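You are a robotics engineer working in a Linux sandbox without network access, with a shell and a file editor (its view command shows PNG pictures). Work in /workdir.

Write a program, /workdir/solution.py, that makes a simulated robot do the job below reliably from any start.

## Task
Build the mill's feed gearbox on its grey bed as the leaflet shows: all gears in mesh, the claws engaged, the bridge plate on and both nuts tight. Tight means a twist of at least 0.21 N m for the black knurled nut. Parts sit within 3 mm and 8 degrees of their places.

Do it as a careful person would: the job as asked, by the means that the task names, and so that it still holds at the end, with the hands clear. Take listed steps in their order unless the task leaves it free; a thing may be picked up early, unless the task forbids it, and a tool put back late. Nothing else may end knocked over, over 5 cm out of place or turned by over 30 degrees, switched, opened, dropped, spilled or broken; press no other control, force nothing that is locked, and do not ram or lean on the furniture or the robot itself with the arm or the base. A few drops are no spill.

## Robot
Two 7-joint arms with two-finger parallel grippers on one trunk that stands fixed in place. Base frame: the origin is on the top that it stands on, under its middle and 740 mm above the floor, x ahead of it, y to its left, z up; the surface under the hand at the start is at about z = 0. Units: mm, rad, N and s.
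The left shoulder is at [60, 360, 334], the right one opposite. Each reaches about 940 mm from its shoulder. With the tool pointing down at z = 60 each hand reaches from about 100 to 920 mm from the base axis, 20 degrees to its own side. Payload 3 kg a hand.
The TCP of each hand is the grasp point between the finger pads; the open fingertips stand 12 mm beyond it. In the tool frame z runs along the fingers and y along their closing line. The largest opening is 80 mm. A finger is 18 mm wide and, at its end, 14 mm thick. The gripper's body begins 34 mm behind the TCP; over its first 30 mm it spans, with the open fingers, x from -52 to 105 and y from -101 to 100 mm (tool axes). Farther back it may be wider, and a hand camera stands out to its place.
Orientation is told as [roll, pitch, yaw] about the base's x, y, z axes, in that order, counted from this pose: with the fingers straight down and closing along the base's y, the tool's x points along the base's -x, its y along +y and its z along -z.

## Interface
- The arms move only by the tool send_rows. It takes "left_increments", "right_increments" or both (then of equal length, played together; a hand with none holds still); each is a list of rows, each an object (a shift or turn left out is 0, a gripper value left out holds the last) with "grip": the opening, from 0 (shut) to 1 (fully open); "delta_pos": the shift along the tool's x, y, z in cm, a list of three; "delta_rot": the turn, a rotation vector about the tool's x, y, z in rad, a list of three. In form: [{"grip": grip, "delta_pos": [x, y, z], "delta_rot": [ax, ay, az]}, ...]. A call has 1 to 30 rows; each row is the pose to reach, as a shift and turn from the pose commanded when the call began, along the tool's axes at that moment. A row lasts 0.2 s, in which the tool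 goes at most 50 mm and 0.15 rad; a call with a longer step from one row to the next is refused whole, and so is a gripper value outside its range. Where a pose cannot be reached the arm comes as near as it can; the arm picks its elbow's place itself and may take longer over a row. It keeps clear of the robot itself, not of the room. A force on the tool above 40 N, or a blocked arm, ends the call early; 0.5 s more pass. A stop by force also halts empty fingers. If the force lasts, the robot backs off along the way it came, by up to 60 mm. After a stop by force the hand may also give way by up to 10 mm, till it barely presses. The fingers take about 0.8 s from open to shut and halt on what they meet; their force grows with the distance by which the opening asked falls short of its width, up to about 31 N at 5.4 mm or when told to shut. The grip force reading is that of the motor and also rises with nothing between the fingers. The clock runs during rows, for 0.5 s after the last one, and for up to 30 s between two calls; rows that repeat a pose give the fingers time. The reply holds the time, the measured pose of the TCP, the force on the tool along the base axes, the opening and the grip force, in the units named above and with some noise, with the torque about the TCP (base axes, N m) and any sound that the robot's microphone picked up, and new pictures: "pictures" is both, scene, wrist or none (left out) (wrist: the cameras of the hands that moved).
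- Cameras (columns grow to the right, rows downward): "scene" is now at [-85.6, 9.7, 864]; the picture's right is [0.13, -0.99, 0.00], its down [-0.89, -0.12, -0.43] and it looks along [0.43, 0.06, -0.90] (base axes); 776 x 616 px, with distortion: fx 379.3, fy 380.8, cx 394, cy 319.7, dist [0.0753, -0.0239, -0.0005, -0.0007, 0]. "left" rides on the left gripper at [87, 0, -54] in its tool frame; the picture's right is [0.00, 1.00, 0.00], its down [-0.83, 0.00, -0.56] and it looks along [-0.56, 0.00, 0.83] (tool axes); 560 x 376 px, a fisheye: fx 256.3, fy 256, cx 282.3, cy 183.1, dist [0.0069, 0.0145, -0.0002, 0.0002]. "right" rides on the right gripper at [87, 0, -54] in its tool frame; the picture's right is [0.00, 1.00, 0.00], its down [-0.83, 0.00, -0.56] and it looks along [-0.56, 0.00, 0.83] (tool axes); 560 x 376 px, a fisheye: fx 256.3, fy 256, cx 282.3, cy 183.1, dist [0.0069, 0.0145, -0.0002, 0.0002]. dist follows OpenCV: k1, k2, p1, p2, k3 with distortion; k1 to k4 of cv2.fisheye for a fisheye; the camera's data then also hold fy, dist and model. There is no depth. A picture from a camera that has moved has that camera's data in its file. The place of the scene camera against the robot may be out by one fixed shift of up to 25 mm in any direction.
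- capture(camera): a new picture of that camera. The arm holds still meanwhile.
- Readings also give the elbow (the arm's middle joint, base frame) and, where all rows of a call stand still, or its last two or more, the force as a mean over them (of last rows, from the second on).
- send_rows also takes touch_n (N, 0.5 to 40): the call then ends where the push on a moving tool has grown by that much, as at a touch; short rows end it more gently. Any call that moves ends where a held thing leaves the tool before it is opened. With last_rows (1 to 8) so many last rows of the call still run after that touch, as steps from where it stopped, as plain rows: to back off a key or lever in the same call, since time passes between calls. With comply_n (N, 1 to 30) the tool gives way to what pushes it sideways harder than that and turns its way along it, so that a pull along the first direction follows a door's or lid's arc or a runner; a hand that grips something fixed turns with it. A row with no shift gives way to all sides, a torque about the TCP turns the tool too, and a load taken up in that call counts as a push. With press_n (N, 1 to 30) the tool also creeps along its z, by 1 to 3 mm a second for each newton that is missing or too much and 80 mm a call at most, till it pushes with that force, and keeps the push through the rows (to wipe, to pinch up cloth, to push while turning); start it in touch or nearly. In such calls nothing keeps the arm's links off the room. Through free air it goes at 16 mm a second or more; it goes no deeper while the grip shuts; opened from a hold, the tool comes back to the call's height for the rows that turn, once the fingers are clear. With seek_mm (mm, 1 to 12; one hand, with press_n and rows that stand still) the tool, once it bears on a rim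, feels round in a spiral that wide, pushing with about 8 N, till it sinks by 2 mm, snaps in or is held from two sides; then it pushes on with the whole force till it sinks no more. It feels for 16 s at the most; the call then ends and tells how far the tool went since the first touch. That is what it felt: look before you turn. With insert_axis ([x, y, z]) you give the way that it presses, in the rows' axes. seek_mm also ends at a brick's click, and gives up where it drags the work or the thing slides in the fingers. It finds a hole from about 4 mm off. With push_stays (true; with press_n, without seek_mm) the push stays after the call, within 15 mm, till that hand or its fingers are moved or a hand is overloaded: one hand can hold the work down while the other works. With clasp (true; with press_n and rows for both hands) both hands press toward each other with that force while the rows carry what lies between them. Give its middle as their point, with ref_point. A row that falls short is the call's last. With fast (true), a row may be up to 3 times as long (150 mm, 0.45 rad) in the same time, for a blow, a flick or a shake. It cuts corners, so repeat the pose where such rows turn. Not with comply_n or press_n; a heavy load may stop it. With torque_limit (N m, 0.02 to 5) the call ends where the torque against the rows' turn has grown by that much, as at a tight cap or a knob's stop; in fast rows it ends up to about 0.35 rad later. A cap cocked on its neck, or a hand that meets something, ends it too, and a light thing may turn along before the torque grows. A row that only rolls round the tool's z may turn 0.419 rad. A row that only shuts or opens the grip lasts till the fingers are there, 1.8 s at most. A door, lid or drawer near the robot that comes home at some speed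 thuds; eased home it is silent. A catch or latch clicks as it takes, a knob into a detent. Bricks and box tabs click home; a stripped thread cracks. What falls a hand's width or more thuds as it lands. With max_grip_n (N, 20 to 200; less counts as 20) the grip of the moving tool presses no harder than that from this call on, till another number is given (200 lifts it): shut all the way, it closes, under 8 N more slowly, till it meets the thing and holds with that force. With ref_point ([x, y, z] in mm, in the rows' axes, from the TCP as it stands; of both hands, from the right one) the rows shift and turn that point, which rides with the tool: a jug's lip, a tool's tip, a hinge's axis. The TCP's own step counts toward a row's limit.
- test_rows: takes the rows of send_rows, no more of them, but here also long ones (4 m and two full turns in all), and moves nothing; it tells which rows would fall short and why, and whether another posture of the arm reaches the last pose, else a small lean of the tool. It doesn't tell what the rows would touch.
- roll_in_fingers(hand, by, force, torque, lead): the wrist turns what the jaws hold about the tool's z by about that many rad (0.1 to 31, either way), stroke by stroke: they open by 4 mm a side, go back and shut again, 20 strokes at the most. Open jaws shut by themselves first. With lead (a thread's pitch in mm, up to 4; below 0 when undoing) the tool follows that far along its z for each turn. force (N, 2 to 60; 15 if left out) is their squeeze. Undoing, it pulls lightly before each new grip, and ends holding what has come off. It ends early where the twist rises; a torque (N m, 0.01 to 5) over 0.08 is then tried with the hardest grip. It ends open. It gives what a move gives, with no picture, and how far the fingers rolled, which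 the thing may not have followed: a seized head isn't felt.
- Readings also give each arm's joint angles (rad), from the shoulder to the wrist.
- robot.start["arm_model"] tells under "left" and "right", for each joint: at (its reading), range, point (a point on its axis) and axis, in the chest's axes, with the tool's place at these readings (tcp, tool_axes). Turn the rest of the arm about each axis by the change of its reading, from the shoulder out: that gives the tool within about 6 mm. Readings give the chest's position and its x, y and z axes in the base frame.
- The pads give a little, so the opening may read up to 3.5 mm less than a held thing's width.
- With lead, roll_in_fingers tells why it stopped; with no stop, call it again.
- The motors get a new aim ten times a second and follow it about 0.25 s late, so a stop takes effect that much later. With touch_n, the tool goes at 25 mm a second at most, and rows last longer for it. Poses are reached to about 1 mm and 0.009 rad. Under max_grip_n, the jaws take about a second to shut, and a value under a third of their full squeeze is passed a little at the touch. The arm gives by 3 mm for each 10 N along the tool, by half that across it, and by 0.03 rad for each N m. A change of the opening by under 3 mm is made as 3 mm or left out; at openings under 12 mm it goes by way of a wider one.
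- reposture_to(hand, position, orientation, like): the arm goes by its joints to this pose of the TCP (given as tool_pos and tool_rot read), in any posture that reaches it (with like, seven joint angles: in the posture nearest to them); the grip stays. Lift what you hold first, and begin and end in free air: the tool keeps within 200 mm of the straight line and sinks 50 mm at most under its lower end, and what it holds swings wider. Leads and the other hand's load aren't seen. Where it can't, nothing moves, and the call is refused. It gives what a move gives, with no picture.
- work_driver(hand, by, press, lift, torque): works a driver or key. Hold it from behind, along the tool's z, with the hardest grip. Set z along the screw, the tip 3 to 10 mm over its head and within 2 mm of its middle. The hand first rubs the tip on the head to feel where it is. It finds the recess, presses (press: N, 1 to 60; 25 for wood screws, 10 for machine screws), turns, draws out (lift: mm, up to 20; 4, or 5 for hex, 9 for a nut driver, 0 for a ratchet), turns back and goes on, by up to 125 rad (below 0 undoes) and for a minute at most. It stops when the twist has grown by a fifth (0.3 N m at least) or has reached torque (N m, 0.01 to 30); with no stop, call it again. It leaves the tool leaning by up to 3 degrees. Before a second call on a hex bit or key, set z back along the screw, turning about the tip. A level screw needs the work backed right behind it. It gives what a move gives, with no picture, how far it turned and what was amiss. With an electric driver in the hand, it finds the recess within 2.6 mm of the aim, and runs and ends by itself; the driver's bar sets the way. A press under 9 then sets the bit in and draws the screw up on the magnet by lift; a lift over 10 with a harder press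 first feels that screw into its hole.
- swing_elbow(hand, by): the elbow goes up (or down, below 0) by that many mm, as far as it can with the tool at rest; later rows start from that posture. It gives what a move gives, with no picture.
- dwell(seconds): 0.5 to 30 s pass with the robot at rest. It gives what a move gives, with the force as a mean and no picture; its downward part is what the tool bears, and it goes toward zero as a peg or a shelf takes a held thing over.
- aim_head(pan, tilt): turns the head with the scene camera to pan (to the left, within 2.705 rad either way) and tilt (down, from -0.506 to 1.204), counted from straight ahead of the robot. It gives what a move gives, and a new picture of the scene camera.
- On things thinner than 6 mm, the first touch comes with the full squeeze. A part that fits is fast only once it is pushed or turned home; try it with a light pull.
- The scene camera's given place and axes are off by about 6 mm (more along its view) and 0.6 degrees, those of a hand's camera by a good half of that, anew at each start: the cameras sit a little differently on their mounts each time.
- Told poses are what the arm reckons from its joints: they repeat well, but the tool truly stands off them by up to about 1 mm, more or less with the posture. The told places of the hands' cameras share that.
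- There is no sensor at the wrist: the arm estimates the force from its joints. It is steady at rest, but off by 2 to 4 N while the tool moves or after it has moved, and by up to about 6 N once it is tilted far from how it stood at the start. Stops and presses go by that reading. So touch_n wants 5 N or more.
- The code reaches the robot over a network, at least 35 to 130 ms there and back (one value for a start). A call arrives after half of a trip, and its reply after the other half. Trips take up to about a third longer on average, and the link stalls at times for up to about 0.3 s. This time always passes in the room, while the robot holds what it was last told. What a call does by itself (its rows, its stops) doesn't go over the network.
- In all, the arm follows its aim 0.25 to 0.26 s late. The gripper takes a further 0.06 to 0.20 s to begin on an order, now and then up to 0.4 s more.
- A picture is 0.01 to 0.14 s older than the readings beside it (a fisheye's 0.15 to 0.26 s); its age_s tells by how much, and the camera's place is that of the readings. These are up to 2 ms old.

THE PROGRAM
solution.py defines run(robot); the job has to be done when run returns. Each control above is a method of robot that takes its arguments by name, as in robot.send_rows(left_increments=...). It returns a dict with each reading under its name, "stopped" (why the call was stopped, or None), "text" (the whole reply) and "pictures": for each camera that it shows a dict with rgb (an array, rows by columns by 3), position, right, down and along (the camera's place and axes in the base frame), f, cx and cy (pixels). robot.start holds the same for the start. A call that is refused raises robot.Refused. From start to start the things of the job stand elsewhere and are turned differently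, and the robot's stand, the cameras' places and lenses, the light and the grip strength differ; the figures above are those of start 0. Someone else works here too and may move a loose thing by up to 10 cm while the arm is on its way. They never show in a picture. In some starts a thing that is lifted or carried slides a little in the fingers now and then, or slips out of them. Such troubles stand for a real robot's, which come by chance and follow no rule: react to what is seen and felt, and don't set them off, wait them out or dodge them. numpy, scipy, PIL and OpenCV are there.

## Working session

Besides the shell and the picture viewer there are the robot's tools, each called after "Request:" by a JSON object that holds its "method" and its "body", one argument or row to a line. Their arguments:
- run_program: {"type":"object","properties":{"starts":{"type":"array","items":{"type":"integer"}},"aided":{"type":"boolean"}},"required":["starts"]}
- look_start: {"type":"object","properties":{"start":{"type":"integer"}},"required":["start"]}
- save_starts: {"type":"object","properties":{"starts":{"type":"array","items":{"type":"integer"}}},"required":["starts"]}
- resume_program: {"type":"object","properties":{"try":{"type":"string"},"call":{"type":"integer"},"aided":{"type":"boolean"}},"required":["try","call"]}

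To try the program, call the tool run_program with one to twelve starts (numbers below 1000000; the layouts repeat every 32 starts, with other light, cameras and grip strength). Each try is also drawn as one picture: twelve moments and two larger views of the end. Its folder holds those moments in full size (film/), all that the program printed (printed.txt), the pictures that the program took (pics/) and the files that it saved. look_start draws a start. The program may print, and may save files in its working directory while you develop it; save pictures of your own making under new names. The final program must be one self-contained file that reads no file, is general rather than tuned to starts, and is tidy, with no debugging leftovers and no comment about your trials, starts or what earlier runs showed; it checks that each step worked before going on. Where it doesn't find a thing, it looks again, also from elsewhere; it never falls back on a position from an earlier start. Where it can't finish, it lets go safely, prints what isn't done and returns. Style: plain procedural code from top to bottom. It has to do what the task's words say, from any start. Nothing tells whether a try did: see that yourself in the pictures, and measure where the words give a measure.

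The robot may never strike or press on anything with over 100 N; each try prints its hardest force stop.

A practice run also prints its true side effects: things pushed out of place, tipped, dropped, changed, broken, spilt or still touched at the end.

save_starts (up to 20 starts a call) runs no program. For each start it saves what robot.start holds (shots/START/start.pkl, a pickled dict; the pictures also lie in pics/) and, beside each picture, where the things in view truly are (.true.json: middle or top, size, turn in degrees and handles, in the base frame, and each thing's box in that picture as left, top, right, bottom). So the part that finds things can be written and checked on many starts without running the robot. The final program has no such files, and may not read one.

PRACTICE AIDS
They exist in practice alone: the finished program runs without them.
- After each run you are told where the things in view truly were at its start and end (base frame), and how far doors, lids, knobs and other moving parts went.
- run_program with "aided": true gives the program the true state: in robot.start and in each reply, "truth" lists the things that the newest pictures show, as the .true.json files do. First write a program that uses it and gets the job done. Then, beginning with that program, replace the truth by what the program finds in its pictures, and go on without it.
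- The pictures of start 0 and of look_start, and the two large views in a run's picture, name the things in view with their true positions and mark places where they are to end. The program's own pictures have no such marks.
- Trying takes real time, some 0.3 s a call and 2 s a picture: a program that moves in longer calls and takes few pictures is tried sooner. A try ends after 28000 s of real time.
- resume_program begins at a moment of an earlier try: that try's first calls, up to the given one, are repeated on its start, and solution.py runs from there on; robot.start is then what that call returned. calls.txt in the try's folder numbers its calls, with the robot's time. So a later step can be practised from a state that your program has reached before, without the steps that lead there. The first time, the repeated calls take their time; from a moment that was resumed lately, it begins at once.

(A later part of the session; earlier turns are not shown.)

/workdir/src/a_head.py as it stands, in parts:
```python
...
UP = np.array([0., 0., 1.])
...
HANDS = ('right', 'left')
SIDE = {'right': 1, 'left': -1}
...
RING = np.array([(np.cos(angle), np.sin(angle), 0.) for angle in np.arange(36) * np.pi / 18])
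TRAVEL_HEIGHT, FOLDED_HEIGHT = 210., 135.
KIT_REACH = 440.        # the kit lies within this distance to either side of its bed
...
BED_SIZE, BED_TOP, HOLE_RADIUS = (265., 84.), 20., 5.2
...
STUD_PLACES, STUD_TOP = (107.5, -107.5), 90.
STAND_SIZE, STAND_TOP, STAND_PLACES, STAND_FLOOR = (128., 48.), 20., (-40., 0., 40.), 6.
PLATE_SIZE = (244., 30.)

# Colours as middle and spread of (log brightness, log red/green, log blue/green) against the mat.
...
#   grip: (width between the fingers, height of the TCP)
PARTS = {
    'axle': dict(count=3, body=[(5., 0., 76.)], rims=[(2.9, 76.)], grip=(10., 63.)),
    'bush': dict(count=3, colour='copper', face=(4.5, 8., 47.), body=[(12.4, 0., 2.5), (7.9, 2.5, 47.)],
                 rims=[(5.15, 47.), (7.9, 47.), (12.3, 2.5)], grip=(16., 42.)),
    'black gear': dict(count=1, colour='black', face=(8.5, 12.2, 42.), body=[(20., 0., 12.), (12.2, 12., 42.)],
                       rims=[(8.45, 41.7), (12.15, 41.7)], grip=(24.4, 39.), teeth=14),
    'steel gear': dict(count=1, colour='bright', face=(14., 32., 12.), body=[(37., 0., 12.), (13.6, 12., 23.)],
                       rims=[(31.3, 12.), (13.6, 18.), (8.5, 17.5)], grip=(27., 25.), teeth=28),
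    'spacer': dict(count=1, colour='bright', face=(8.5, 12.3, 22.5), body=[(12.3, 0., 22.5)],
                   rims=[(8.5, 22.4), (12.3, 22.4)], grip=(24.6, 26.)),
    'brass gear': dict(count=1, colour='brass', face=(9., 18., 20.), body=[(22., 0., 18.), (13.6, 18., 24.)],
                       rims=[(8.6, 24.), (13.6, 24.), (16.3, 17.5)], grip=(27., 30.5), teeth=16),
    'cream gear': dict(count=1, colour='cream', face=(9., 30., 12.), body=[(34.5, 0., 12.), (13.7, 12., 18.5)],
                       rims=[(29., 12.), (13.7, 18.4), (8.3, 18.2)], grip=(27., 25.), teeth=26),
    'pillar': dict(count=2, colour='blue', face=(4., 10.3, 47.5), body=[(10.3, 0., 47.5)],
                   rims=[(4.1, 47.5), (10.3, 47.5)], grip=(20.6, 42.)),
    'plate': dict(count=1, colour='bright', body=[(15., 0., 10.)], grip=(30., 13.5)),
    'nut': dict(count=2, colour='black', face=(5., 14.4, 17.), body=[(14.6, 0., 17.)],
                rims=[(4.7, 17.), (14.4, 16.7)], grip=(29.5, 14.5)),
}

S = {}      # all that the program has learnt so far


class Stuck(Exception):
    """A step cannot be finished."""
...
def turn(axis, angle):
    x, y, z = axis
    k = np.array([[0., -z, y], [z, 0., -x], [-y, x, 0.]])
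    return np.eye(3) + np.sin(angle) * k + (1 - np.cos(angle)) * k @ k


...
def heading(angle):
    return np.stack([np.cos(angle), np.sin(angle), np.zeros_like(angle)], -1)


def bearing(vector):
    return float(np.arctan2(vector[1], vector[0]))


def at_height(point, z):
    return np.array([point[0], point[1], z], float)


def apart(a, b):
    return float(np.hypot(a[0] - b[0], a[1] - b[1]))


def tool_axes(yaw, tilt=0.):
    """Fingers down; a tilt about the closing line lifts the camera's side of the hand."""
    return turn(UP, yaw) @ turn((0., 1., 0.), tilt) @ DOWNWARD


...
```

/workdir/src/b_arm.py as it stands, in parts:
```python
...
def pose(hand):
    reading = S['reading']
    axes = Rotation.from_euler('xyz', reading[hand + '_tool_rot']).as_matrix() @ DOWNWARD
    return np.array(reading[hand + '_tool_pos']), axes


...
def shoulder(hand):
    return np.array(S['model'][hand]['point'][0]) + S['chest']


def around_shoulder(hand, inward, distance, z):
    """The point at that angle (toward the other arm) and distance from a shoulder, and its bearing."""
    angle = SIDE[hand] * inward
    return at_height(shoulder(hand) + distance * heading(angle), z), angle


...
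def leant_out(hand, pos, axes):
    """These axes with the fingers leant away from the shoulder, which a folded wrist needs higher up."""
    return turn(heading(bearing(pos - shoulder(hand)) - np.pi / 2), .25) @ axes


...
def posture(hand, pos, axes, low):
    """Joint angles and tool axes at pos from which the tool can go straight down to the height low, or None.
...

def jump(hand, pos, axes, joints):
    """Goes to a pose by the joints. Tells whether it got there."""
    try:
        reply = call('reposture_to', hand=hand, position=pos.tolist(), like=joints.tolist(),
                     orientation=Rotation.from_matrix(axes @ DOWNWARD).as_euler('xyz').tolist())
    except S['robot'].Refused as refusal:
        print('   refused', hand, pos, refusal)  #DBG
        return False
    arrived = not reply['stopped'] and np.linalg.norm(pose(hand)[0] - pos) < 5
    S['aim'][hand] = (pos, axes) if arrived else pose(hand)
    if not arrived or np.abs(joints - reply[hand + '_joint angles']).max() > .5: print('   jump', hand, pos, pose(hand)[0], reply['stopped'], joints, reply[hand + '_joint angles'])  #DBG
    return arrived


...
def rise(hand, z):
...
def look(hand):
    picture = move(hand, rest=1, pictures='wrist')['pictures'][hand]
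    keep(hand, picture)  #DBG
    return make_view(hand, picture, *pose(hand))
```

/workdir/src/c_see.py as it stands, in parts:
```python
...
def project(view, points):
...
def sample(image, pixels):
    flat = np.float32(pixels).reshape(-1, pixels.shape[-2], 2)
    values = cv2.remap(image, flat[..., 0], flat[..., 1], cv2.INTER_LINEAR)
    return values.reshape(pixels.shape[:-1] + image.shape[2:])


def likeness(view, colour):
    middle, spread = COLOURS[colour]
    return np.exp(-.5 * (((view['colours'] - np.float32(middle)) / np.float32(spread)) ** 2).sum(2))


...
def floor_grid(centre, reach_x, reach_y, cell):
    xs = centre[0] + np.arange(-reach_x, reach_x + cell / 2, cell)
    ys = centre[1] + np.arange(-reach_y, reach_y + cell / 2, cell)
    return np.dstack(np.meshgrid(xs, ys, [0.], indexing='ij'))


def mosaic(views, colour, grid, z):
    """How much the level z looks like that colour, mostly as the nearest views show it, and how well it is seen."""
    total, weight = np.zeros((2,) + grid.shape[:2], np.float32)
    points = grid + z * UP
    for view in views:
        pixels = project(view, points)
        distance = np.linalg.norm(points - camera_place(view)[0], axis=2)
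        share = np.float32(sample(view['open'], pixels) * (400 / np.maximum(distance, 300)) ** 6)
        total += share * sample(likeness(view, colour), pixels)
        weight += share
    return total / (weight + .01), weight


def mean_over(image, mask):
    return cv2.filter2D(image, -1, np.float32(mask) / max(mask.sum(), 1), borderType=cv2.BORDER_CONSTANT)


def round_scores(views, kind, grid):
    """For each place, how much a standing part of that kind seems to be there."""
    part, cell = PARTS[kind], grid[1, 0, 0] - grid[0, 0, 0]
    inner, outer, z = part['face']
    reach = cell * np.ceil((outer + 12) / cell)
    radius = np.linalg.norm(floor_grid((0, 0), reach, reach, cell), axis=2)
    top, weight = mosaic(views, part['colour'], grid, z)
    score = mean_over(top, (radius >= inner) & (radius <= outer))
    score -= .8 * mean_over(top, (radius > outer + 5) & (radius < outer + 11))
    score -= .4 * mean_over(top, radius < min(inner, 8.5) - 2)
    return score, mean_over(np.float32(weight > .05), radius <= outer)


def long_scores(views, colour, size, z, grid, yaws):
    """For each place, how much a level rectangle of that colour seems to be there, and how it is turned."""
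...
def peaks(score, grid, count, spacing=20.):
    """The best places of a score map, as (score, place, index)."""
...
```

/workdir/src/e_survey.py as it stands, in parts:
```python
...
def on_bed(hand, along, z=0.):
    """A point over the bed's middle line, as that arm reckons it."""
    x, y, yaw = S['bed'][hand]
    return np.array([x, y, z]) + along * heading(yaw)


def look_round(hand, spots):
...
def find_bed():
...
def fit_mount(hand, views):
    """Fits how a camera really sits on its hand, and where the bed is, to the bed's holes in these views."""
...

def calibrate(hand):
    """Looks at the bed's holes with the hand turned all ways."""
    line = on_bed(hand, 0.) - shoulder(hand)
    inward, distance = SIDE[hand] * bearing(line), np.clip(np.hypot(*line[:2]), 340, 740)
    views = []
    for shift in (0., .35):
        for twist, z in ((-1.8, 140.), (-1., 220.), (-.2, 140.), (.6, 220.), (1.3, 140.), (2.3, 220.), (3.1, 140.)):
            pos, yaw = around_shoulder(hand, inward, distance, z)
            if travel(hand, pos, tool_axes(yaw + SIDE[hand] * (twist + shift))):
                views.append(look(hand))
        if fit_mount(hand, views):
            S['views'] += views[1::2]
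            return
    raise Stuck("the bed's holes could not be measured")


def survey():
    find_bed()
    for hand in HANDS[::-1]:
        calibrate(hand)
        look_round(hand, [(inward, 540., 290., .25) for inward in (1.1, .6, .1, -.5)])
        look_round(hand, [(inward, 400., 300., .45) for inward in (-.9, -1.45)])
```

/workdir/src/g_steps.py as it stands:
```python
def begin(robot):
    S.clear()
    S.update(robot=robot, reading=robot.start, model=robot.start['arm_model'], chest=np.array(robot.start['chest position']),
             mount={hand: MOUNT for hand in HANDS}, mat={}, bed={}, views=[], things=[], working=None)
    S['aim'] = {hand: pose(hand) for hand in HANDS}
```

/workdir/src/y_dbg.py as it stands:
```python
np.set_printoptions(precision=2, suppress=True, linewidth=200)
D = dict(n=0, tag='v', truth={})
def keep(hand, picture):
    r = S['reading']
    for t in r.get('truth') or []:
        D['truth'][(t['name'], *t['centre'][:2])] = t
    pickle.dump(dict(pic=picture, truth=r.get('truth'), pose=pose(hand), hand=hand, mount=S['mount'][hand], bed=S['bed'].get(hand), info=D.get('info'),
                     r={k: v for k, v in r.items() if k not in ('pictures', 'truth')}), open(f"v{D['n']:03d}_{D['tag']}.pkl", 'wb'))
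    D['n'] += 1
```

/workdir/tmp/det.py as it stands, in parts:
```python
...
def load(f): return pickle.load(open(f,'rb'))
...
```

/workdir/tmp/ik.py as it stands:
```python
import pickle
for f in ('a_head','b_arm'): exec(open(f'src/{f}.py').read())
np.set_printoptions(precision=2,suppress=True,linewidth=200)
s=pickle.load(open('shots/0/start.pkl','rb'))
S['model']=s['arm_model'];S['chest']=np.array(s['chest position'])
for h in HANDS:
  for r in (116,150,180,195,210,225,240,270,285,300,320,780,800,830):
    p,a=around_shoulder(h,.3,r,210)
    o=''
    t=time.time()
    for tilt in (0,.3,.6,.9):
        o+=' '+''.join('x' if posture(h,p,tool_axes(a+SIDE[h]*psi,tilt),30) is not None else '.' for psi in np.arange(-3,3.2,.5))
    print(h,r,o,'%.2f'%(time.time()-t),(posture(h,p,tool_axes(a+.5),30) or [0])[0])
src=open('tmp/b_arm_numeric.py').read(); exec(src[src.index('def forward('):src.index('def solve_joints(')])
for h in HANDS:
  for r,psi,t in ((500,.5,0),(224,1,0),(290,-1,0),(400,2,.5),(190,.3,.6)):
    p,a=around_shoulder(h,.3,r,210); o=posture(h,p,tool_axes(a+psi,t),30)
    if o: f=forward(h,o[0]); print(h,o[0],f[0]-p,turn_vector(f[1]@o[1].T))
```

```bash
cd /workdir; sed -i 's/np.pi \/ 2), .25) @ axes/np.pi \/ 2), .17) @ axes/' src/b_arm.py; python3 tmp/ik.py | cut -c1-150 | head -11 | tail -9
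cat > src/f_plan.py <<'EOF'
# ---------------------------------------------------------------- keeping clear

def slab(centre, yaw, size, z):
    return floor_grid((0, 0), size[0] / 2, size[1] / 2, 4.).reshape(-1, 3) @ turn(UP, yaw).T + at_height(centre, z)


def column(foot, radius, bottom, top):
    rings = [(r, top) for r in np.arange(radius, 0, -8.)] + [(radius, z) for z in np.arange(top - 12, bottom, -12.)]
    return np.vstack([foot + r * RING[::1 if r > 14 else 3] + z * UP for r, z in rings])


def cloud(thing):
    """Points on the outside of a thing."""
    if thing['kind'] in SLABS:
        size, top = SLABS[thing['kind']]
        return slab(thing['place'], thing['yaw'], size, thing['place'][2] + top)
    return np.vstack([column(thing['place'], *piece) for piece in PARTS[thing['kind']]['body']])


def obstacles(near, reach, skip=()):
    points = np.vstack([S['clutter']] + [cloud(thing) for thing in S['things'] if all(thing is not other for other in skip)])
    return points[np.linalg.norm(points[:, :2] - near[:2], axis=1) < reach]


def gaps(points, pos, axes, width):
    """How far each piece of the hand is from the nearest of these points."""
    inner = width / 2
    pieces = np.array([
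        [(-10, inner, -10), (10, inner + 15, 12)],      # finger tips
        [(-11, inner, -34), (11, inner + 28, -10)],     # finger roots
        [(-31, 0, -100), (31, 45, -34)],                # palm
        [(-31, 45, -100), (31, 102, -34)],              # ends of the body
        [(-53, 0, -100), (-31, 40, -44)],               # plug
        [(31, 0, -100), (106, 18, -42)],                # camera
        [(-60, 0, -260), (60, 60, -100)],               # wrist
    ], np.float32)
    local = np.float32((points - pos) @ axes)[:, None]
    local[..., 1] = np.abs(local[..., 1])
    return np.maximum(pieces[:, 0] - local, local - pieces[:, 1]).max(2).min(0, initial=99.)


def ways_to(hand, pos, width, tilts, yaws, skip=()):
    """The turns of a hand in which it can come down to pos, as (cost, tool axes), the roomiest and easiest first."""
    points = obstacles(pos, 200., skip)
    line = pos - shoulder(hand)
    ways = []
    for tilt in tilts:
        for yaw in yaws:
            axes = tool_axes(yaw, tilt)
            room = gaps(points, pos, axes, width)
            found = room.min() > 0 and posture(hand, at_height(pos, TRAVEL_HEIGHT), axes, pos[2])
            if found and (pos + axes @ (-53, 0, -44))[2] > 8:
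                joints = found[0]
                strain = .15 * (joints[6] + .5) ** 2 + 2 * min(abs(joints[4]), 1) + max(np.hypot(*line[:2]) - 680, 0) / 60
                ways.append((10 * np.exp(-room / 4).sum() + strain + 6 * tilt, axes))
    return sorted(ways, key=lambda way: way[0])


def path_is_clear(hand, pos, axes):
    """Whether the hand passes all tall things when it swings round its shoulder to that pose."""
    start, start_axes = S['aim'][hand]
    tall = S['clutter'][S['clutter'][:, 2] > 110]
    ends = [(bearing(point - shoulder(hand)), apart(point, shoulder(hand)), point[2]) for point in (start, pos)]
    for angle, distance, z in np.linspace(*ends, 12)[2:-2]:
        near = tall[tall[:, 2] > z]
        if (np.linalg.norm(near[:, :2] - (shoulder(hand) + distance * heading(angle))[:2], axis=1) < 120).any():
            return False
    return True


def travel(hand, pos, axes, low=None):
    """Brings a hand to a pose high over the bench, with the other arm out of the way. Tells whether it got there."""
    found = posture(hand, pos, axes, pos[2] if low is None else low)
    if found is None:
        return False
    if S['working'] != hand:
        other = HANDS[1 - HANDS.index(hand)]
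        roomy = other == 'left' or (S['bed'] and S['bed'][other][1] < 150)
        spot, yaw = around_shoulder(other, -1.4 if roomy else -.4, 450., 380.)
        swing(other, spot, *posture(other, spot, tool_axes(yaw), spot[2]))
        S['working'] = hand
    return swing(hand, pos, *found)


def swing(hand, pos, joints, axes):
    """Lifts a hand and takes it to a pose, by way of points nearer to its shoulder where it needs room."""
    rise(hand, min(pos[2], TRAVEL_HEIGHT))
    if not path_is_clear(hand, pos, axes):
        for point in (S['aim'][hand][0], pos):
            spot, yaw = around_shoulder(hand, SIDE[hand] * bearing(point - shoulder(hand)), 430., 260.)
            jump(hand, spot, *posture(hand, spot, tool_axes(yaw), spot[2]))
    return jump(hand, pos, joints, axes)


EOF
sed -i 's/def jump(hand, pos, axes, joints)/def jump(hand, pos, joints, axes)/' src/b_arm.py
python3 - <<'EOF'
p='/workdir/src/e_survey.py'
s=open(p).read()
old=s[s.index("def calibrate("):]
new='''def calibrate(hand):
    """Looks at the bed's holes from places along it, with the hand turned all ways. Tells whether the fit is good."""
    views = []
    for shift in (0., .35):
        for twist, along, z in ((-1.8, -70, 145), (-1.1, 70, 215), (-.4, 70, 145), (.3, -70, 215),
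                                (1., -70, 145), (1.7, 70, 145), (2.4, 0, 215), (3., 0, 145)):
            line = on_bed(hand, along) - shoulder(hand)
            pos, yaw = around_shoulder(hand, SIDE[hand] * bearing(line), np.clip(np.hypot(*line[:2]), 340, 740), z)
            if travel(hand, pos, tool_axes(yaw + SIDE[hand] * (twist + shift))):
                views.append(look(hand))
        if fit_mount(hand, views):
            S['views'] += views[1::2]
            return True
    return False


def survey():
    """Finds the bed, calibrates the arms that reach it, and takes pictures of all the bench around it."""
    find_bed()
    for hand in HANDS[::-1]:
        if apart(on_bed(hand, 0.), shoulder(hand)) < 800 and calibrate(hand):
            S['hands'].append(hand)
            look_round(hand, [(inward, 540., 290., .25) for inward in (1.1, .6, .1, -.5)])
            look_round(hand, [(inward, 400., 300., .45) for inward in (-.9, -1.45)])
    if not S['hands']:
        raise Stuck("the bed's holes could not be measured")
    S['views'] = [view for view in S['views'] if view['hand'] in S['hands']]


# ---------------------------------------------------------------- what stands where

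def footprint(thing, points, margin):
    """Which of these points lie within the margin of a thing, seen from above."""
    offsets = (points - thing['place'])[..., :2]
    if thing['kind'] in SLABS:
        local = np.abs(offsets @ turn(UP, thing['yaw'])[:2, :2])
        return (local - np.array(SLABS[thing['kind']][0]) / 2).max(-1) < margin
    return np.linalg.norm(offsets, axis=-1) < PARTS[thing['kind']]['body'][0][0] + margin


def spot(views, kind, grid, others):
    """The likeliest place on the grid for a loose thing of that kind, clear of the others, as (score, place, yaw)."""
    if kind in SLABS:
        size, top = SLABS[kind]
        colour = 'wood' if kind == 'stand' else 'bright'
        scores, yaws = long_scores(views, colour, size, top, grid, np.arange(0, np.pi, .05))
    else:
        scores, yaws = round_scores(views, kind, grid), np.zeros(grid.shape[:2])
    for other in others:
        scores[footprint(other, grid, 7.)] = -1
    scores[np.abs(grid[..., 1] - on_bed(S['hands'][0], 0.)[1]) > KIT_REACH] -= .3
    score, place, index = peaks(scores, grid, 1)[0]
    return score, place, yaws[index]


def add_thing(kind, place, yaw=0., loose=True):
    S['things'].append(dict(kind=kind, place=place, yaw=yaw, loose=loose))
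    return S['things'][-1]


def take_stock():
    """Lists the bed and the kit's parts, the most distinct kinds first."""
    hand = S['hands'][0]
    add_thing('bed', on_bed(hand, 0.), S['bed'][hand][2], loose=False)
    for along in STUD_PLACES:
        add_thing('stud', on_bed(hand, along, BED_TOP), loose=False)
    grid = floor_grid((290, S['bed'][hand][1]), 290, KIT_REACH + 60, 2.)
    for kind in ('stand', 'plate', 'cream gear', 'steel gear', 'brass gear', 'bush', 'bush', 'bush',
                 'pillar', 'pillar', 'spacer', 'black gear', 'nut', 'nut'):
        score, place, yaw = spot(S['views'], kind, grid, S['things'])
        add_thing(kind, place, yaw)['score'] = score
        if kind == 'stand':
            for along in STAND_PLACES:
                add_thing('axle', at_height(place + along * heading(yaw), STAND_FLOOR))


def map_clutter():
    """Whatever else hides the mat from all sides is in the way. Leaflets, far back, lean away from their foot."""
    cell, levels = 8., np.array([3., 15., 28., 42., 56., 70., 90., 115., 145., 180., 220.])
    grid = floor_grid((340, S['bed'][S['hands'][0]][1]), 400, KIT_REACH + 200, cell)
    points = grid + levels[:, None, None, None] * UP
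    solid = np.ones(points.shape[:-1], bool)
    for view in S['views']:
        mat = cv2.erode(np.float32(likeness(view, 'mat') > .2) * view['open'], np.ones((3, 3)))
        solid &= sample(mat, project(view, points)) < .5
    solid[5:] = np.logical_and.accumulate(solid[5:])
    for thing in S['things']:
        solid[:, footprint(thing, grid, 22.)] = False
    height = (solid * (1.15 * levels + 6)[:, None, None]).max(0)
    for row in np.flatnonzero(grid[:, 0, 0] > 480):
        height[row] = np.minimum(height[row], height[row - 1] + 1.45 * cell + 4 * (height[row - 1] == 0))
    layers = [grid[height > z] + np.minimum(height[height > z], z + 20)[:, None] * UP for z in np.arange(0., 270., 20.)]
    S['clutter'] = np.vstack(layers)
    S['height'] = (grid, height)  #DBG


'''
s=s.replace(old,new)
open(p,'w').write(s)
p='/workdir/src/c_see.py'
s=open(p).read()
s=s.replace("    return score, mean_over(np.float32(weight > .05), radius <= outer)\n","    return score\n")
s=s.replace("top, weight = mosaic(","top = mosaic(").replace("return total / (weight + .01), weight","return total / (weight + .01)").replace(", and how well it is seen.",".")
open(p,'w').write(s)
p='/workdir/src/a_head.py'
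s=open(p).read()
s=s.replace("PLATE_SIZE = (244., 30.)\n","SLABS = {'bed': (BED_SIZE, BED_TOP), 'stand': ((128., 48.), 20.), 'plate': ((244., 30.), 10.)}      # size and top\n")
s=s.replace("STAND_SIZE, STAND_TOP, STAND_PLACES, STAND_FLOOR = (128., 48.), 20., (-40., 0., 40.), 6.","STAND_PLACES, STAND_FLOOR = (-40., 0., 40.), 6.")
old=s[s.index("PARTS = {"):s.index("S = {}")]
new='''PARTS = {
    'stud': dict(body=[(5., 0., 70.)]),
    'axle': dict(body=[(5., 0., 76.)], rims=[(2.9, 76.)], flanks=(5., 25., 70.), grip=(10., 63.)),
    'bush': dict(body=[(12.4, 0., 2.5), (7.9, 2.5, 47.)], rims=[(5.15, 47.), (7.9, 47.), (12.3, 2.5)],
                 flanks=(7.9, 15., 45.), colour='copper', face=(4.5, 8., 47.), grip=(16., 42.)),
    'black gear': dict(body=[(20., 0., 12.), (12.2, 12., 42.)], rims=[(8.45, 41.7), (12.15, 41.7)],
                       flanks=(12.2, 24., 40.), colour='black', face=(8.5, 12.2, 42.), grip=(24.4, 39.), teeth=14),
    'steel gear': dict(body=[(37., 0., 12.), (13.6, 12., 23.)], rims=[(31.3, 12.), (13.6, 18.), (8.5, 17.5)],
                       flanks=(13.6, 12., 18.), colour='bright', face=(14., 32., 12.), grip=(27., 25.), teeth=28),
    'spacer': dict(body=[(12.3, 0., 22.5)], rims=[(8.5, 22.4), (12.3, 22.4)],
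                   flanks=(12.3, 2., 21.), colour='bright', face=(8.5, 12.3, 22.5), grip=(24.6, 26.)),
    'brass gear': dict(body=[(22., 0., 18.), (13.6, 18., 24.)], rims=[(8.6, 24.), (13.6, 24.), (16.3, 17.5)],
                       flanks=(13.6, 18., 24.), colour='brass', face=(9., 18., 20.), grip=(27., 30.5), teeth=16),
    'cream gear': dict(body=[(34.5, 0., 12.), (13.7, 12., 18.5)], rims=[(29., 12.), (13.7, 18.4), (8.3, 18.2)],
                       flanks=(13.7, 12., 18.), colour='cream', face=(9., 30., 12.), grip=(27., 25.), teeth=26),
    'pillar': dict(body=[(10.3, 0., 47.5)], rims=[(4.1, 47.5), (10.3, 47.5)],
                   flanks=(10.3, 3., 45.), colour='blue', face=(4., 10.3, 47.5), grip=(20.6, 42.)),
    'plate': dict(body=[(15., 0., 10.)], grip=(30., 13.5)),
    'nut': dict(body=[(14.6, 0., 17.)], rims=[(4.7, 17.), (14.4, 16.7)],
                flanks=(14.5, 2., 15.), colour='black', face=(5., 14.4, 17.), grip=(29.5, 14.5)),
}

'''
s=s.replace(old,new)
open(p,'w').write(s)
p='/workdir/src/g_steps.py'
s=open(p).read()
s=s.replace("working=None)","working=None,\n             hands=[], clutter=np.zeros((0, 3)))")
open(p,'w').write(s)
EOF
cat >> src/y_dbg.py <<'EOF'
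NM={'flanged bush':'bush','short spacer':'spacer','blue pillar':'pillar','black knurled nut':'nut','bridge plate':'plate','steel axle':'axle','axle stand':'stand'}
def terr(thing, T=None):
    T = T or D['truth'].values()
    return min([apart(thing['place'], t['centre']) for t in T if NM.get(t['name'], t['name']) == thing['kind']] or [-1])
def save(name):
    pickle.dump({k: v for k, v in S.items() if k not in ('robot', 'views', 'reading')}, open(name + '.state', 'wb'))
def restore(robot, path):
    S.update(pickle.load(open('/workdir/runs/' + path + '.state', 'rb')), robot=robot, reading=robot.start, views=[])


EOF
cat > src/z_survey.py <<'EOF'
def run(robot):
    begin(robot)
    survey()
    t=time.time()
    take_stock()
    t1=time.time()
    map_clutter()
    save('survey')
    print(len(S['views']), S['reading']['t'], '%.1f %.1f'%(t1-t,time.time()-t1), ' '.join('%s %.2f/%.0f'%(t['kind'][:5],t.get('score',0),terr(t)) for t in S['things'][3:]))
EOF
python3 build.py survey
```

```text
right 180  ............. ............. ....xxxxx.... ....xxxxx.... 0.08 0
right 195  ............. ............. ....xxxxx.... ....xxxxx.... 0.08 0
right 210  ............. .x.........x. ....xxxxx.... ...xxxxxxx... 0.08 0
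right 225  ............. .xx..xxx..xx. ..x.xxxxx.x.. ...xxxxxxx... 0.08 0
right 240  ............. xxx.xxxxx.xxx ..x.xxxxx.x.. ...xxxxxxx... 0.08 0
right 270  ............. xxx.xxxxxxxxx .xxxxxxxxxxx. .xxxxxxxxxxx. 0.07 0
right 285  xxxxxxxxxxxxx xxxxxxxxxxxxx .xxxxxxxxxxx. .xxxxxxxxxxx. 0.06 [-0.58 -1.08  1.05  2.95  0.97  1.18 -1.2 ]
right 300  xxxxxxxxxxxxx xxxxxxxxxxxxx .xxxxxxxxxxx. .xxxxxxxxxxx. 0.06 [-0.38 -0.78  0.81  2.95  0.7   0.92 -1.  ]
right 320  xxxxxxxxxxxxx xxxxxxxxxxxxx xxxxxxxxxxxxx .xxxxxxxxxxx. 0.06 [ 0.3  -0.52 -0.    2.93 -0.    0.72 -0.5 ]
713 lines
```

Request:
{"method": "run_program", "body": {
  "starts": [32,53,44,49],
  "aided": true
}}

```text
start 32: the program ran to its end; ended at 112 s after 71 calls; force stops 0; side effects: none; picture: runs/011_start32/film.png
truly, at the start (base frame, mm): steel axle middle [319.0, 351.0, 44.0], turned -88.0 degrees; flanged bush middle [502.0, 222.0, 24.0], turned -8.0 degrees; steel axle middle [321.0, 311.0, 44.0], turned -88.0 degrees; flanged bush middle [173.0, 123.0, 24.0], turned -66.0 degrees; steel axle middle [322.0, 271.0, 44.0], turned -88.0 degrees; flanged bush middle [94.0, 195.0, 24.0], turned 75.0 degrees; black gear middle [432.0, -227.0, 21.0], turned -122.0 degrees; steel gear middle [469.0, 13.0, 12.0], turned -164.0 degrees; brass gear middle [215.0, -275.0, 12.0], turned 147.0 degrees; short spacer middle [241.0, -96.0, 12.0], turned 103.0 degrees; cream gear middle [357.0, -55.0, 9.0], turned 50.0 degrees; blue pillar middle [417.0, 114.0, 24.0], turned -20.0 degrees; blue pillar middle [375.0, 176.0, 24.0], turned -37.0 degrees; bridge plate middle [503.0, -209.0, 5.0], turned 91.0 degrees; black knurled nut middle [372.0, -221.0, 9.0], turned 86.0 degrees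; black knurled nut middle [339.0, -324.0, 9.0], turned -27.0 degrees
truly, at the end (base frame, mm): steel axle middle [319.0, 351.0, 44.0], turned -88.0 degrees; flanged bush middle [502.0, 222.0, 24.0], turned -8.0 degrees; steel axle middle [321.0, 311.0, 44.0], turned -88.0 degrees; flanged bush middle [173.0, 123.0, 24.0], turned -66.0 degrees; steel axle middle [322.0, 271.0, 44.0], turned -88.0 degrees; flanged bush middle [94.0, 195.0, 24.0], turned 75.0 degrees; black gear middle [432.0, -227.0, 21.0], turned -122.0 degrees; steel gear middle [469.0, 13.0, 12.0], turned -164.0 degrees; brass gear middle [215.0, -275.0, 12.0], turned 147.0 degrees; short spacer middle [241.0, -96.0, 12.0], turned 103.0 degrees; cream gear middle [357.0, -55.0, 9.0], turned 50.0 degrees; blue pillar middle [417.0, 114.0, 24.0], turned -20.0 degrees; blue pillar middle [375.0, 176.0, 24.0], turned -37.0 degrees; bridge plate middle [503.0, -209.0, 5.0], turned 91.0 degrees; black knurled nut middle [372.0, -221.0, 9.0], turned 86.0 degrees; black knurled nut middle [339.0, -324.0, 9.0], turned -27.0 degrees
bed 0.6902257204055786 [264.  57.   0.] 1.5707963267948966
mount left 22 [ 4.55  3.25 -3.06] [ 0.49  2.21 -1.24] [267.26  57.48] 1.5703 px [0.11 0.36 0.5 ]
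mount right 24 [-3.25 -2.49  0.88] [-1.61 -2.35  3.42] [267.26  57.55] 1.5707 px [0.14 0.36 0.56]
22 111.5 6.9 0.2 stand 0.64/-1 axle 0.00/2 axle 0.00/2 axle 0.00/2 plate 0.78/1 cream 0.77/1 steel 0.56/2 brass 0.43/1 bush 0.56/1 bush 0.55/1 bush 0.51/2 pilla 0.72/1 pilla 0.47/1 space 0.71/1 black 0.51/0 nut 0.63/0 nut 0.62/1

start 53: the program ran to its end; ended at 75 s after 48 calls; force stops 0; side effects: none; picture: runs/011_start53/film.png
truly, at the start (base frame, mm): steel axle middle [246.0, 811.0, 44.0], turned -87.0 degrees; flanged bush middle [161.0, 703.0, 24.0], turned 12.0 degrees; steel axle middle [249.0, 771.0, 44.0], turned -87.0 degrees; flanged bush middle [127.0, 630.0, 24.0], turned -63.0 degrees; steel axle middle [251.0, 731.0, 44.0], turned -87.0 degrees; flanged bush middle [330.0, 738.0, 24.0], turned -64.0 degrees; steel gear middle [189.0, 290.0, 12.0], turned 164.0 degrees; brass gear middle [103.0, 468.0, 12.0], turned 163.0 degrees; short spacer middle [355.0, 197.0, 12.0], turned -129.0 degrees; cream gear middle [468.0, 521.0, 9.0], turned -89.0 degrees; blue pillar middle [475.0, 594.0, 24.0], turned -55.0 degrees; blue pillar middle [43.0, 745.0, 24.0], turned -152.0 degrees; bridge plate middle [362.0, 540.0, 5.0], turned -103.0 degrees; black knurled nut middle [209.0, 607.0, 9.0], turned 53.0 degrees; black knurled nut middle [403.0, 745.0, 9.0], turned 58.0 degrees; handwheel leaflet middle [631.0, -130.0, 133.0], turned -90.0 degrees
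truly, at the end (base frame, mm): steel axle middle [246.0, 811.0, 44.0], turned -87.0 degrees; flanged bush middle [161.0, 703.0, 24.0], turned 12.0 degrees; steel axle middle [249.0, 771.0, 44.0], turned -87.0 degrees; flanged bush middle [127.0, 630.0, 24.0], turned -63.0 degrees; steel axle middle [251.0, 731.0, 44.0], turned -87.0 degrees; flanged bush middle [330.0, 738.0, 24.0], turned -64.0 degrees; black gear middle [119.0, 180.0, 21.0], turned -113.0 degrees; steel gear middle [189.0, 290.0, 12.0], turned 164.0 degrees; brass gear middle [103.0, 468.0, 12.0], turned 163.0 degrees; short spacer middle [355.0, 197.0, 12.0], turned -129.0 degrees; cream gear middle [468.0, 521.0, 9.0], turned -89.0 degrees; blue pillar middle [475.0, 594.0, 24.0], turned -55.0 degrees; blue pillar middle [43.0, 745.0, 24.0], turned -152.0 degrees; bridge plate middle [362.0, 540.0, 5.0], turned -103.0 degrees; black knurled nut middle [209.0, 607.0, 9.0], turned 53.0 degrees; black knurled nut middle [403.0, 745.0, 9.0], turned 58.0 degrees
bed 0.6228944659233093 [273. 561.   0.] 1.5707963267948966
mount left 22 [ 4.28 -3.23 -1.18] [ 2.03  1.53 -5.29] [266.89 558.27] 1.5715 px [0.18 0.4  0.7 ]
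13 74.8 5.2 0.2 stand 0.59/1 axle 0.00/1 axle 0.00/1 axle 0.00/3 plate 0.87/0 cream 0.69/1 steel 0.52/1 brass 0.23/11 bush 0.63/1 bush 0.63/0 bush 0.47/2 pilla 0.62/2 pilla 0.48/2 space 0.76/1 black 0.51/1 nut 0.81/2 nut 0.72/2

start 44: the program ran to its end; ended at 104 s after 70 calls; force stops 0; side effects: none; picture: runs/011_start44/film.png
truly, at the start (base frame, mm): steel axle middle [263.0, 579.0, 44.0], turned -104.0 degrees; flanged bush middle [94.0, 543.0, 24.0], turned -107.0 degrees; steel axle middle [253.0, 540.0, 44.0], turned -104.0 degrees; flanged bush middle [458.0, 340.0, 24.0], turned 85.0 degrees; steel axle middle [244.0, 501.0, 44.0], turned -104.0 degrees; flanged bush middle [348.0, 641.0, 24.0], turned 150.0 degrees; black gear middle [397.0, -76.0, 21.0], turned -34.0 degrees; steel gear middle [276.0, 10.0, 12.0], turned 14.0 degrees; brass gear middle [44.0, 106.0, 12.0], turned 71.0 degrees; short spacer middle [184.0, 289.0, 12.0], turned 140.0 degrees; cream gear middle [388.0, 18.0, 9.0], turned 17.0 degrees; blue pillar middle [215.0, 377.0, 24.0], turned 112.0 degrees; blue pillar middle [341.0, 460.0, 24.0], turned 9.0 degrees; bridge plate middle [392.0, 287.0, 5.0], turned 91.0 degrees; black knurled nut middle [432.0, 484.0, 9.0], turned -70.0 degrees; black knurled nut middle [177.0, 59.0, 9.0], turned 3.0 degrees
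truly, at the end (base frame, mm): steel axle middle [263.0, 579.0, 44.0], turned -104.0 degrees; flanged bush middle [94.0, 543.0, 24.0], turned -107.0 degrees; steel axle middle [253.0, 540.0, 44.0], turned -104.0 degrees; flanged bush middle [458.0, 340.0, 24.0], turned 85.0 degrees; steel axle middle [244.0, 501.0, 44.0], turned -104.0 degrees; flanged bush middle [348.0, 641.0, 24.0], turned 150.0 degrees; black gear middle [397.0, -76.0, 21.0], turned -34.0 degrees; steel gear middle [276.0, 10.0, 12.0], turned 14.0 degrees; brass gear middle [44.0, 106.0, 12.0], turned 71.0 degrees; short spacer middle [184.0, 289.0, 12.0], turned 140.0 degrees; cream gear middle [388.0, 18.0, 9.0], turned 17.0 degrees; blue pillar middle [215.0, 377.0, 24.0], turned 112.0 degrees; blue pillar middle [341.0, 460.0, 24.0], turned 9.0 degrees; bridge plate middle [392.0, 287.0, 5.0], turned 91.0 degrees; black knurled nut middle [432.0, 484.0, 9.0], turned -70.0 degrees; black knurled nut middle [177.0, 59.0, 9.0], turned 3.0 degrees
bed 0.6822375059127808 [264. 243.   0.] 1.5707963267948966
mount left 13 [-1.09  1.76  5.55] [ -8.08  -1.78 -11.05] [267.02 257.48] 1.571 px [0.08 0.21 0.75]
   refused right [264. 313. 215.] it found no way there; nothing moved
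   refused right [264. 313. 145.] it found no way there; nothing moved
   refused right [264. 313. 145.] it found no way there; nothing moved
   refused right [264. 243. 215.] it found no way there; nothing moved
mount right 12 [ 3.97  0.91 -0.38] [-6.05 -2.55 -2.1 ] [266.77 257.1 ] 1.5722 px [0.06 0.13 0.29]
22 103.6 6.7 0.3 stand 0.73/1 axle 0.00/1 axle 0.00/1 axle 0.00/1 plate 0.85/0 cream 0.75/1 steel 0.67/1 brass 0.28/4 bush 0.56/0 bush 0.56/1 bush 0.47/0 pilla 0.72/1 pilla 0.53/2 space 0.70/0 black 0.60/2 nut 0.79/1 nut 0.70/1

start 49: the program ran to its end; ended at 116 s after 75 calls; force stops 0; side effects: none; picture: runs/011_start49/film.png
truly, at the start (base frame, mm): steel axle middle [240.0, 113.0, 44.0], turned -84.0 degrees; flanged bush middle [82.0, 132.0, 24.0], turned 71.0 degrees; steel axle middle [244.0, 73.0, 44.0], turned -84.0 degrees; flanged bush middle [196.0, -142.0, 24.0], turned 113.0 degrees; steel axle middle [248.0, 33.0, 44.0], turned -84.0 degrees; flanged bush middle [353.0, -1.0, 24.0], turned -177.0 degrees; black gear middle [470.0, -368.0, 21.0], turned -22.0 degrees; steel gear middle [161.0, -464.0, 12.0], turned 169.0 degrees; brass gear middle [303.0, -514.0, 12.0], turned 49.0 degrees; short spacer middle [367.0, -445.0, 12.0], turned 64.0 degrees; cream gear middle [250.0, -362.0, 9.0], turned 89.0 degrees; blue pillar middle [129.0, -12.0, 24.0], turned -93.0 degrees; blue pillar middle [180.0, -57.0, 24.0], turned -40.0 degrees; bridge plate middle [354.0, -166.0, 5.0], turned -91.0 degrees; black knurled nut middle [426.0, 73.0, 9.0], turned 89.0 degrees; black knurled nut middle [470.0, -44.0, 9.0], turned 128.0 degrees
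truly, at the end (base frame, mm): steel axle middle [240.0, 113.0, 44.0], turned -84.0 degrees; flanged bush middle [82.0, 132.0, 24.0], turned 71.0 degrees; steel axle middle [244.0, 73.0, 44.0], turned -84.0 degrees; flanged bush middle [196.0, -142.0, 24.0], turned 113.0 degrees; steel axle middle [248.0, 33.0, 44.0], turned -84.0 degrees; flanged bush middle [353.0, -1.0, 24.0], turned -177.0 degrees; black gear middle [470.0, -368.0, 21.0], turned -22.0 degrees; steel gear middle [161.0, -464.0, 12.0], turned 169.0 degrees; brass gear middle [303.0, -514.0, 12.0], turned 49.0 degrees; short spacer middle [367.0, -445.0, 12.0], turned 64.0 degrees; cream gear middle [250.0, -362.0, 9.0], turned 89.0 degrees; blue pillar middle [129.0, -12.0, 24.0], turned -93.0 degrees; blue pillar middle [180.0, -57.0, 24.0], turned -40.0 degrees; bridge plate middle [354.0, -166.0, 5.0], turned -91.0 degrees; black knurled nut middle [426.0, 73.0, 9.0], turned 89.0 degrees; black knurled nut middle [470.0, -44.0, 9.0], turned 128.0 degrees
bed 0.6362582445144653 [ 273. -150.    0.] 1.6207963267948964
mount left 23 [ 1.54 -0.78 -8.03] [-2.53 -6.23  1.44] [ 267.11 -142.36] 1.5704 px [0.14 0.32 0.77]
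mount right 24 [ 6.72  1.08 -4.64] [3.4  1.09 3.66] [ 266.91 -142.61] 1.571 px [0.1  0.31 0.53]
24 116.3 7.1 0.3 stand 0.68/1 axle 0.00/1 axle 0.00/1 axle 0.00/2 plate 0.87/0 cream 0.63/0 steel 0.59/1 brass 0.38/1 bush 0.55/2 bush 0.49/2 bush 0.40/0 pilla 0.72/1 pilla 0.52/1 space 0.63/1 black 0.51/2 nut 0.74/2 nut 0.74/2
```

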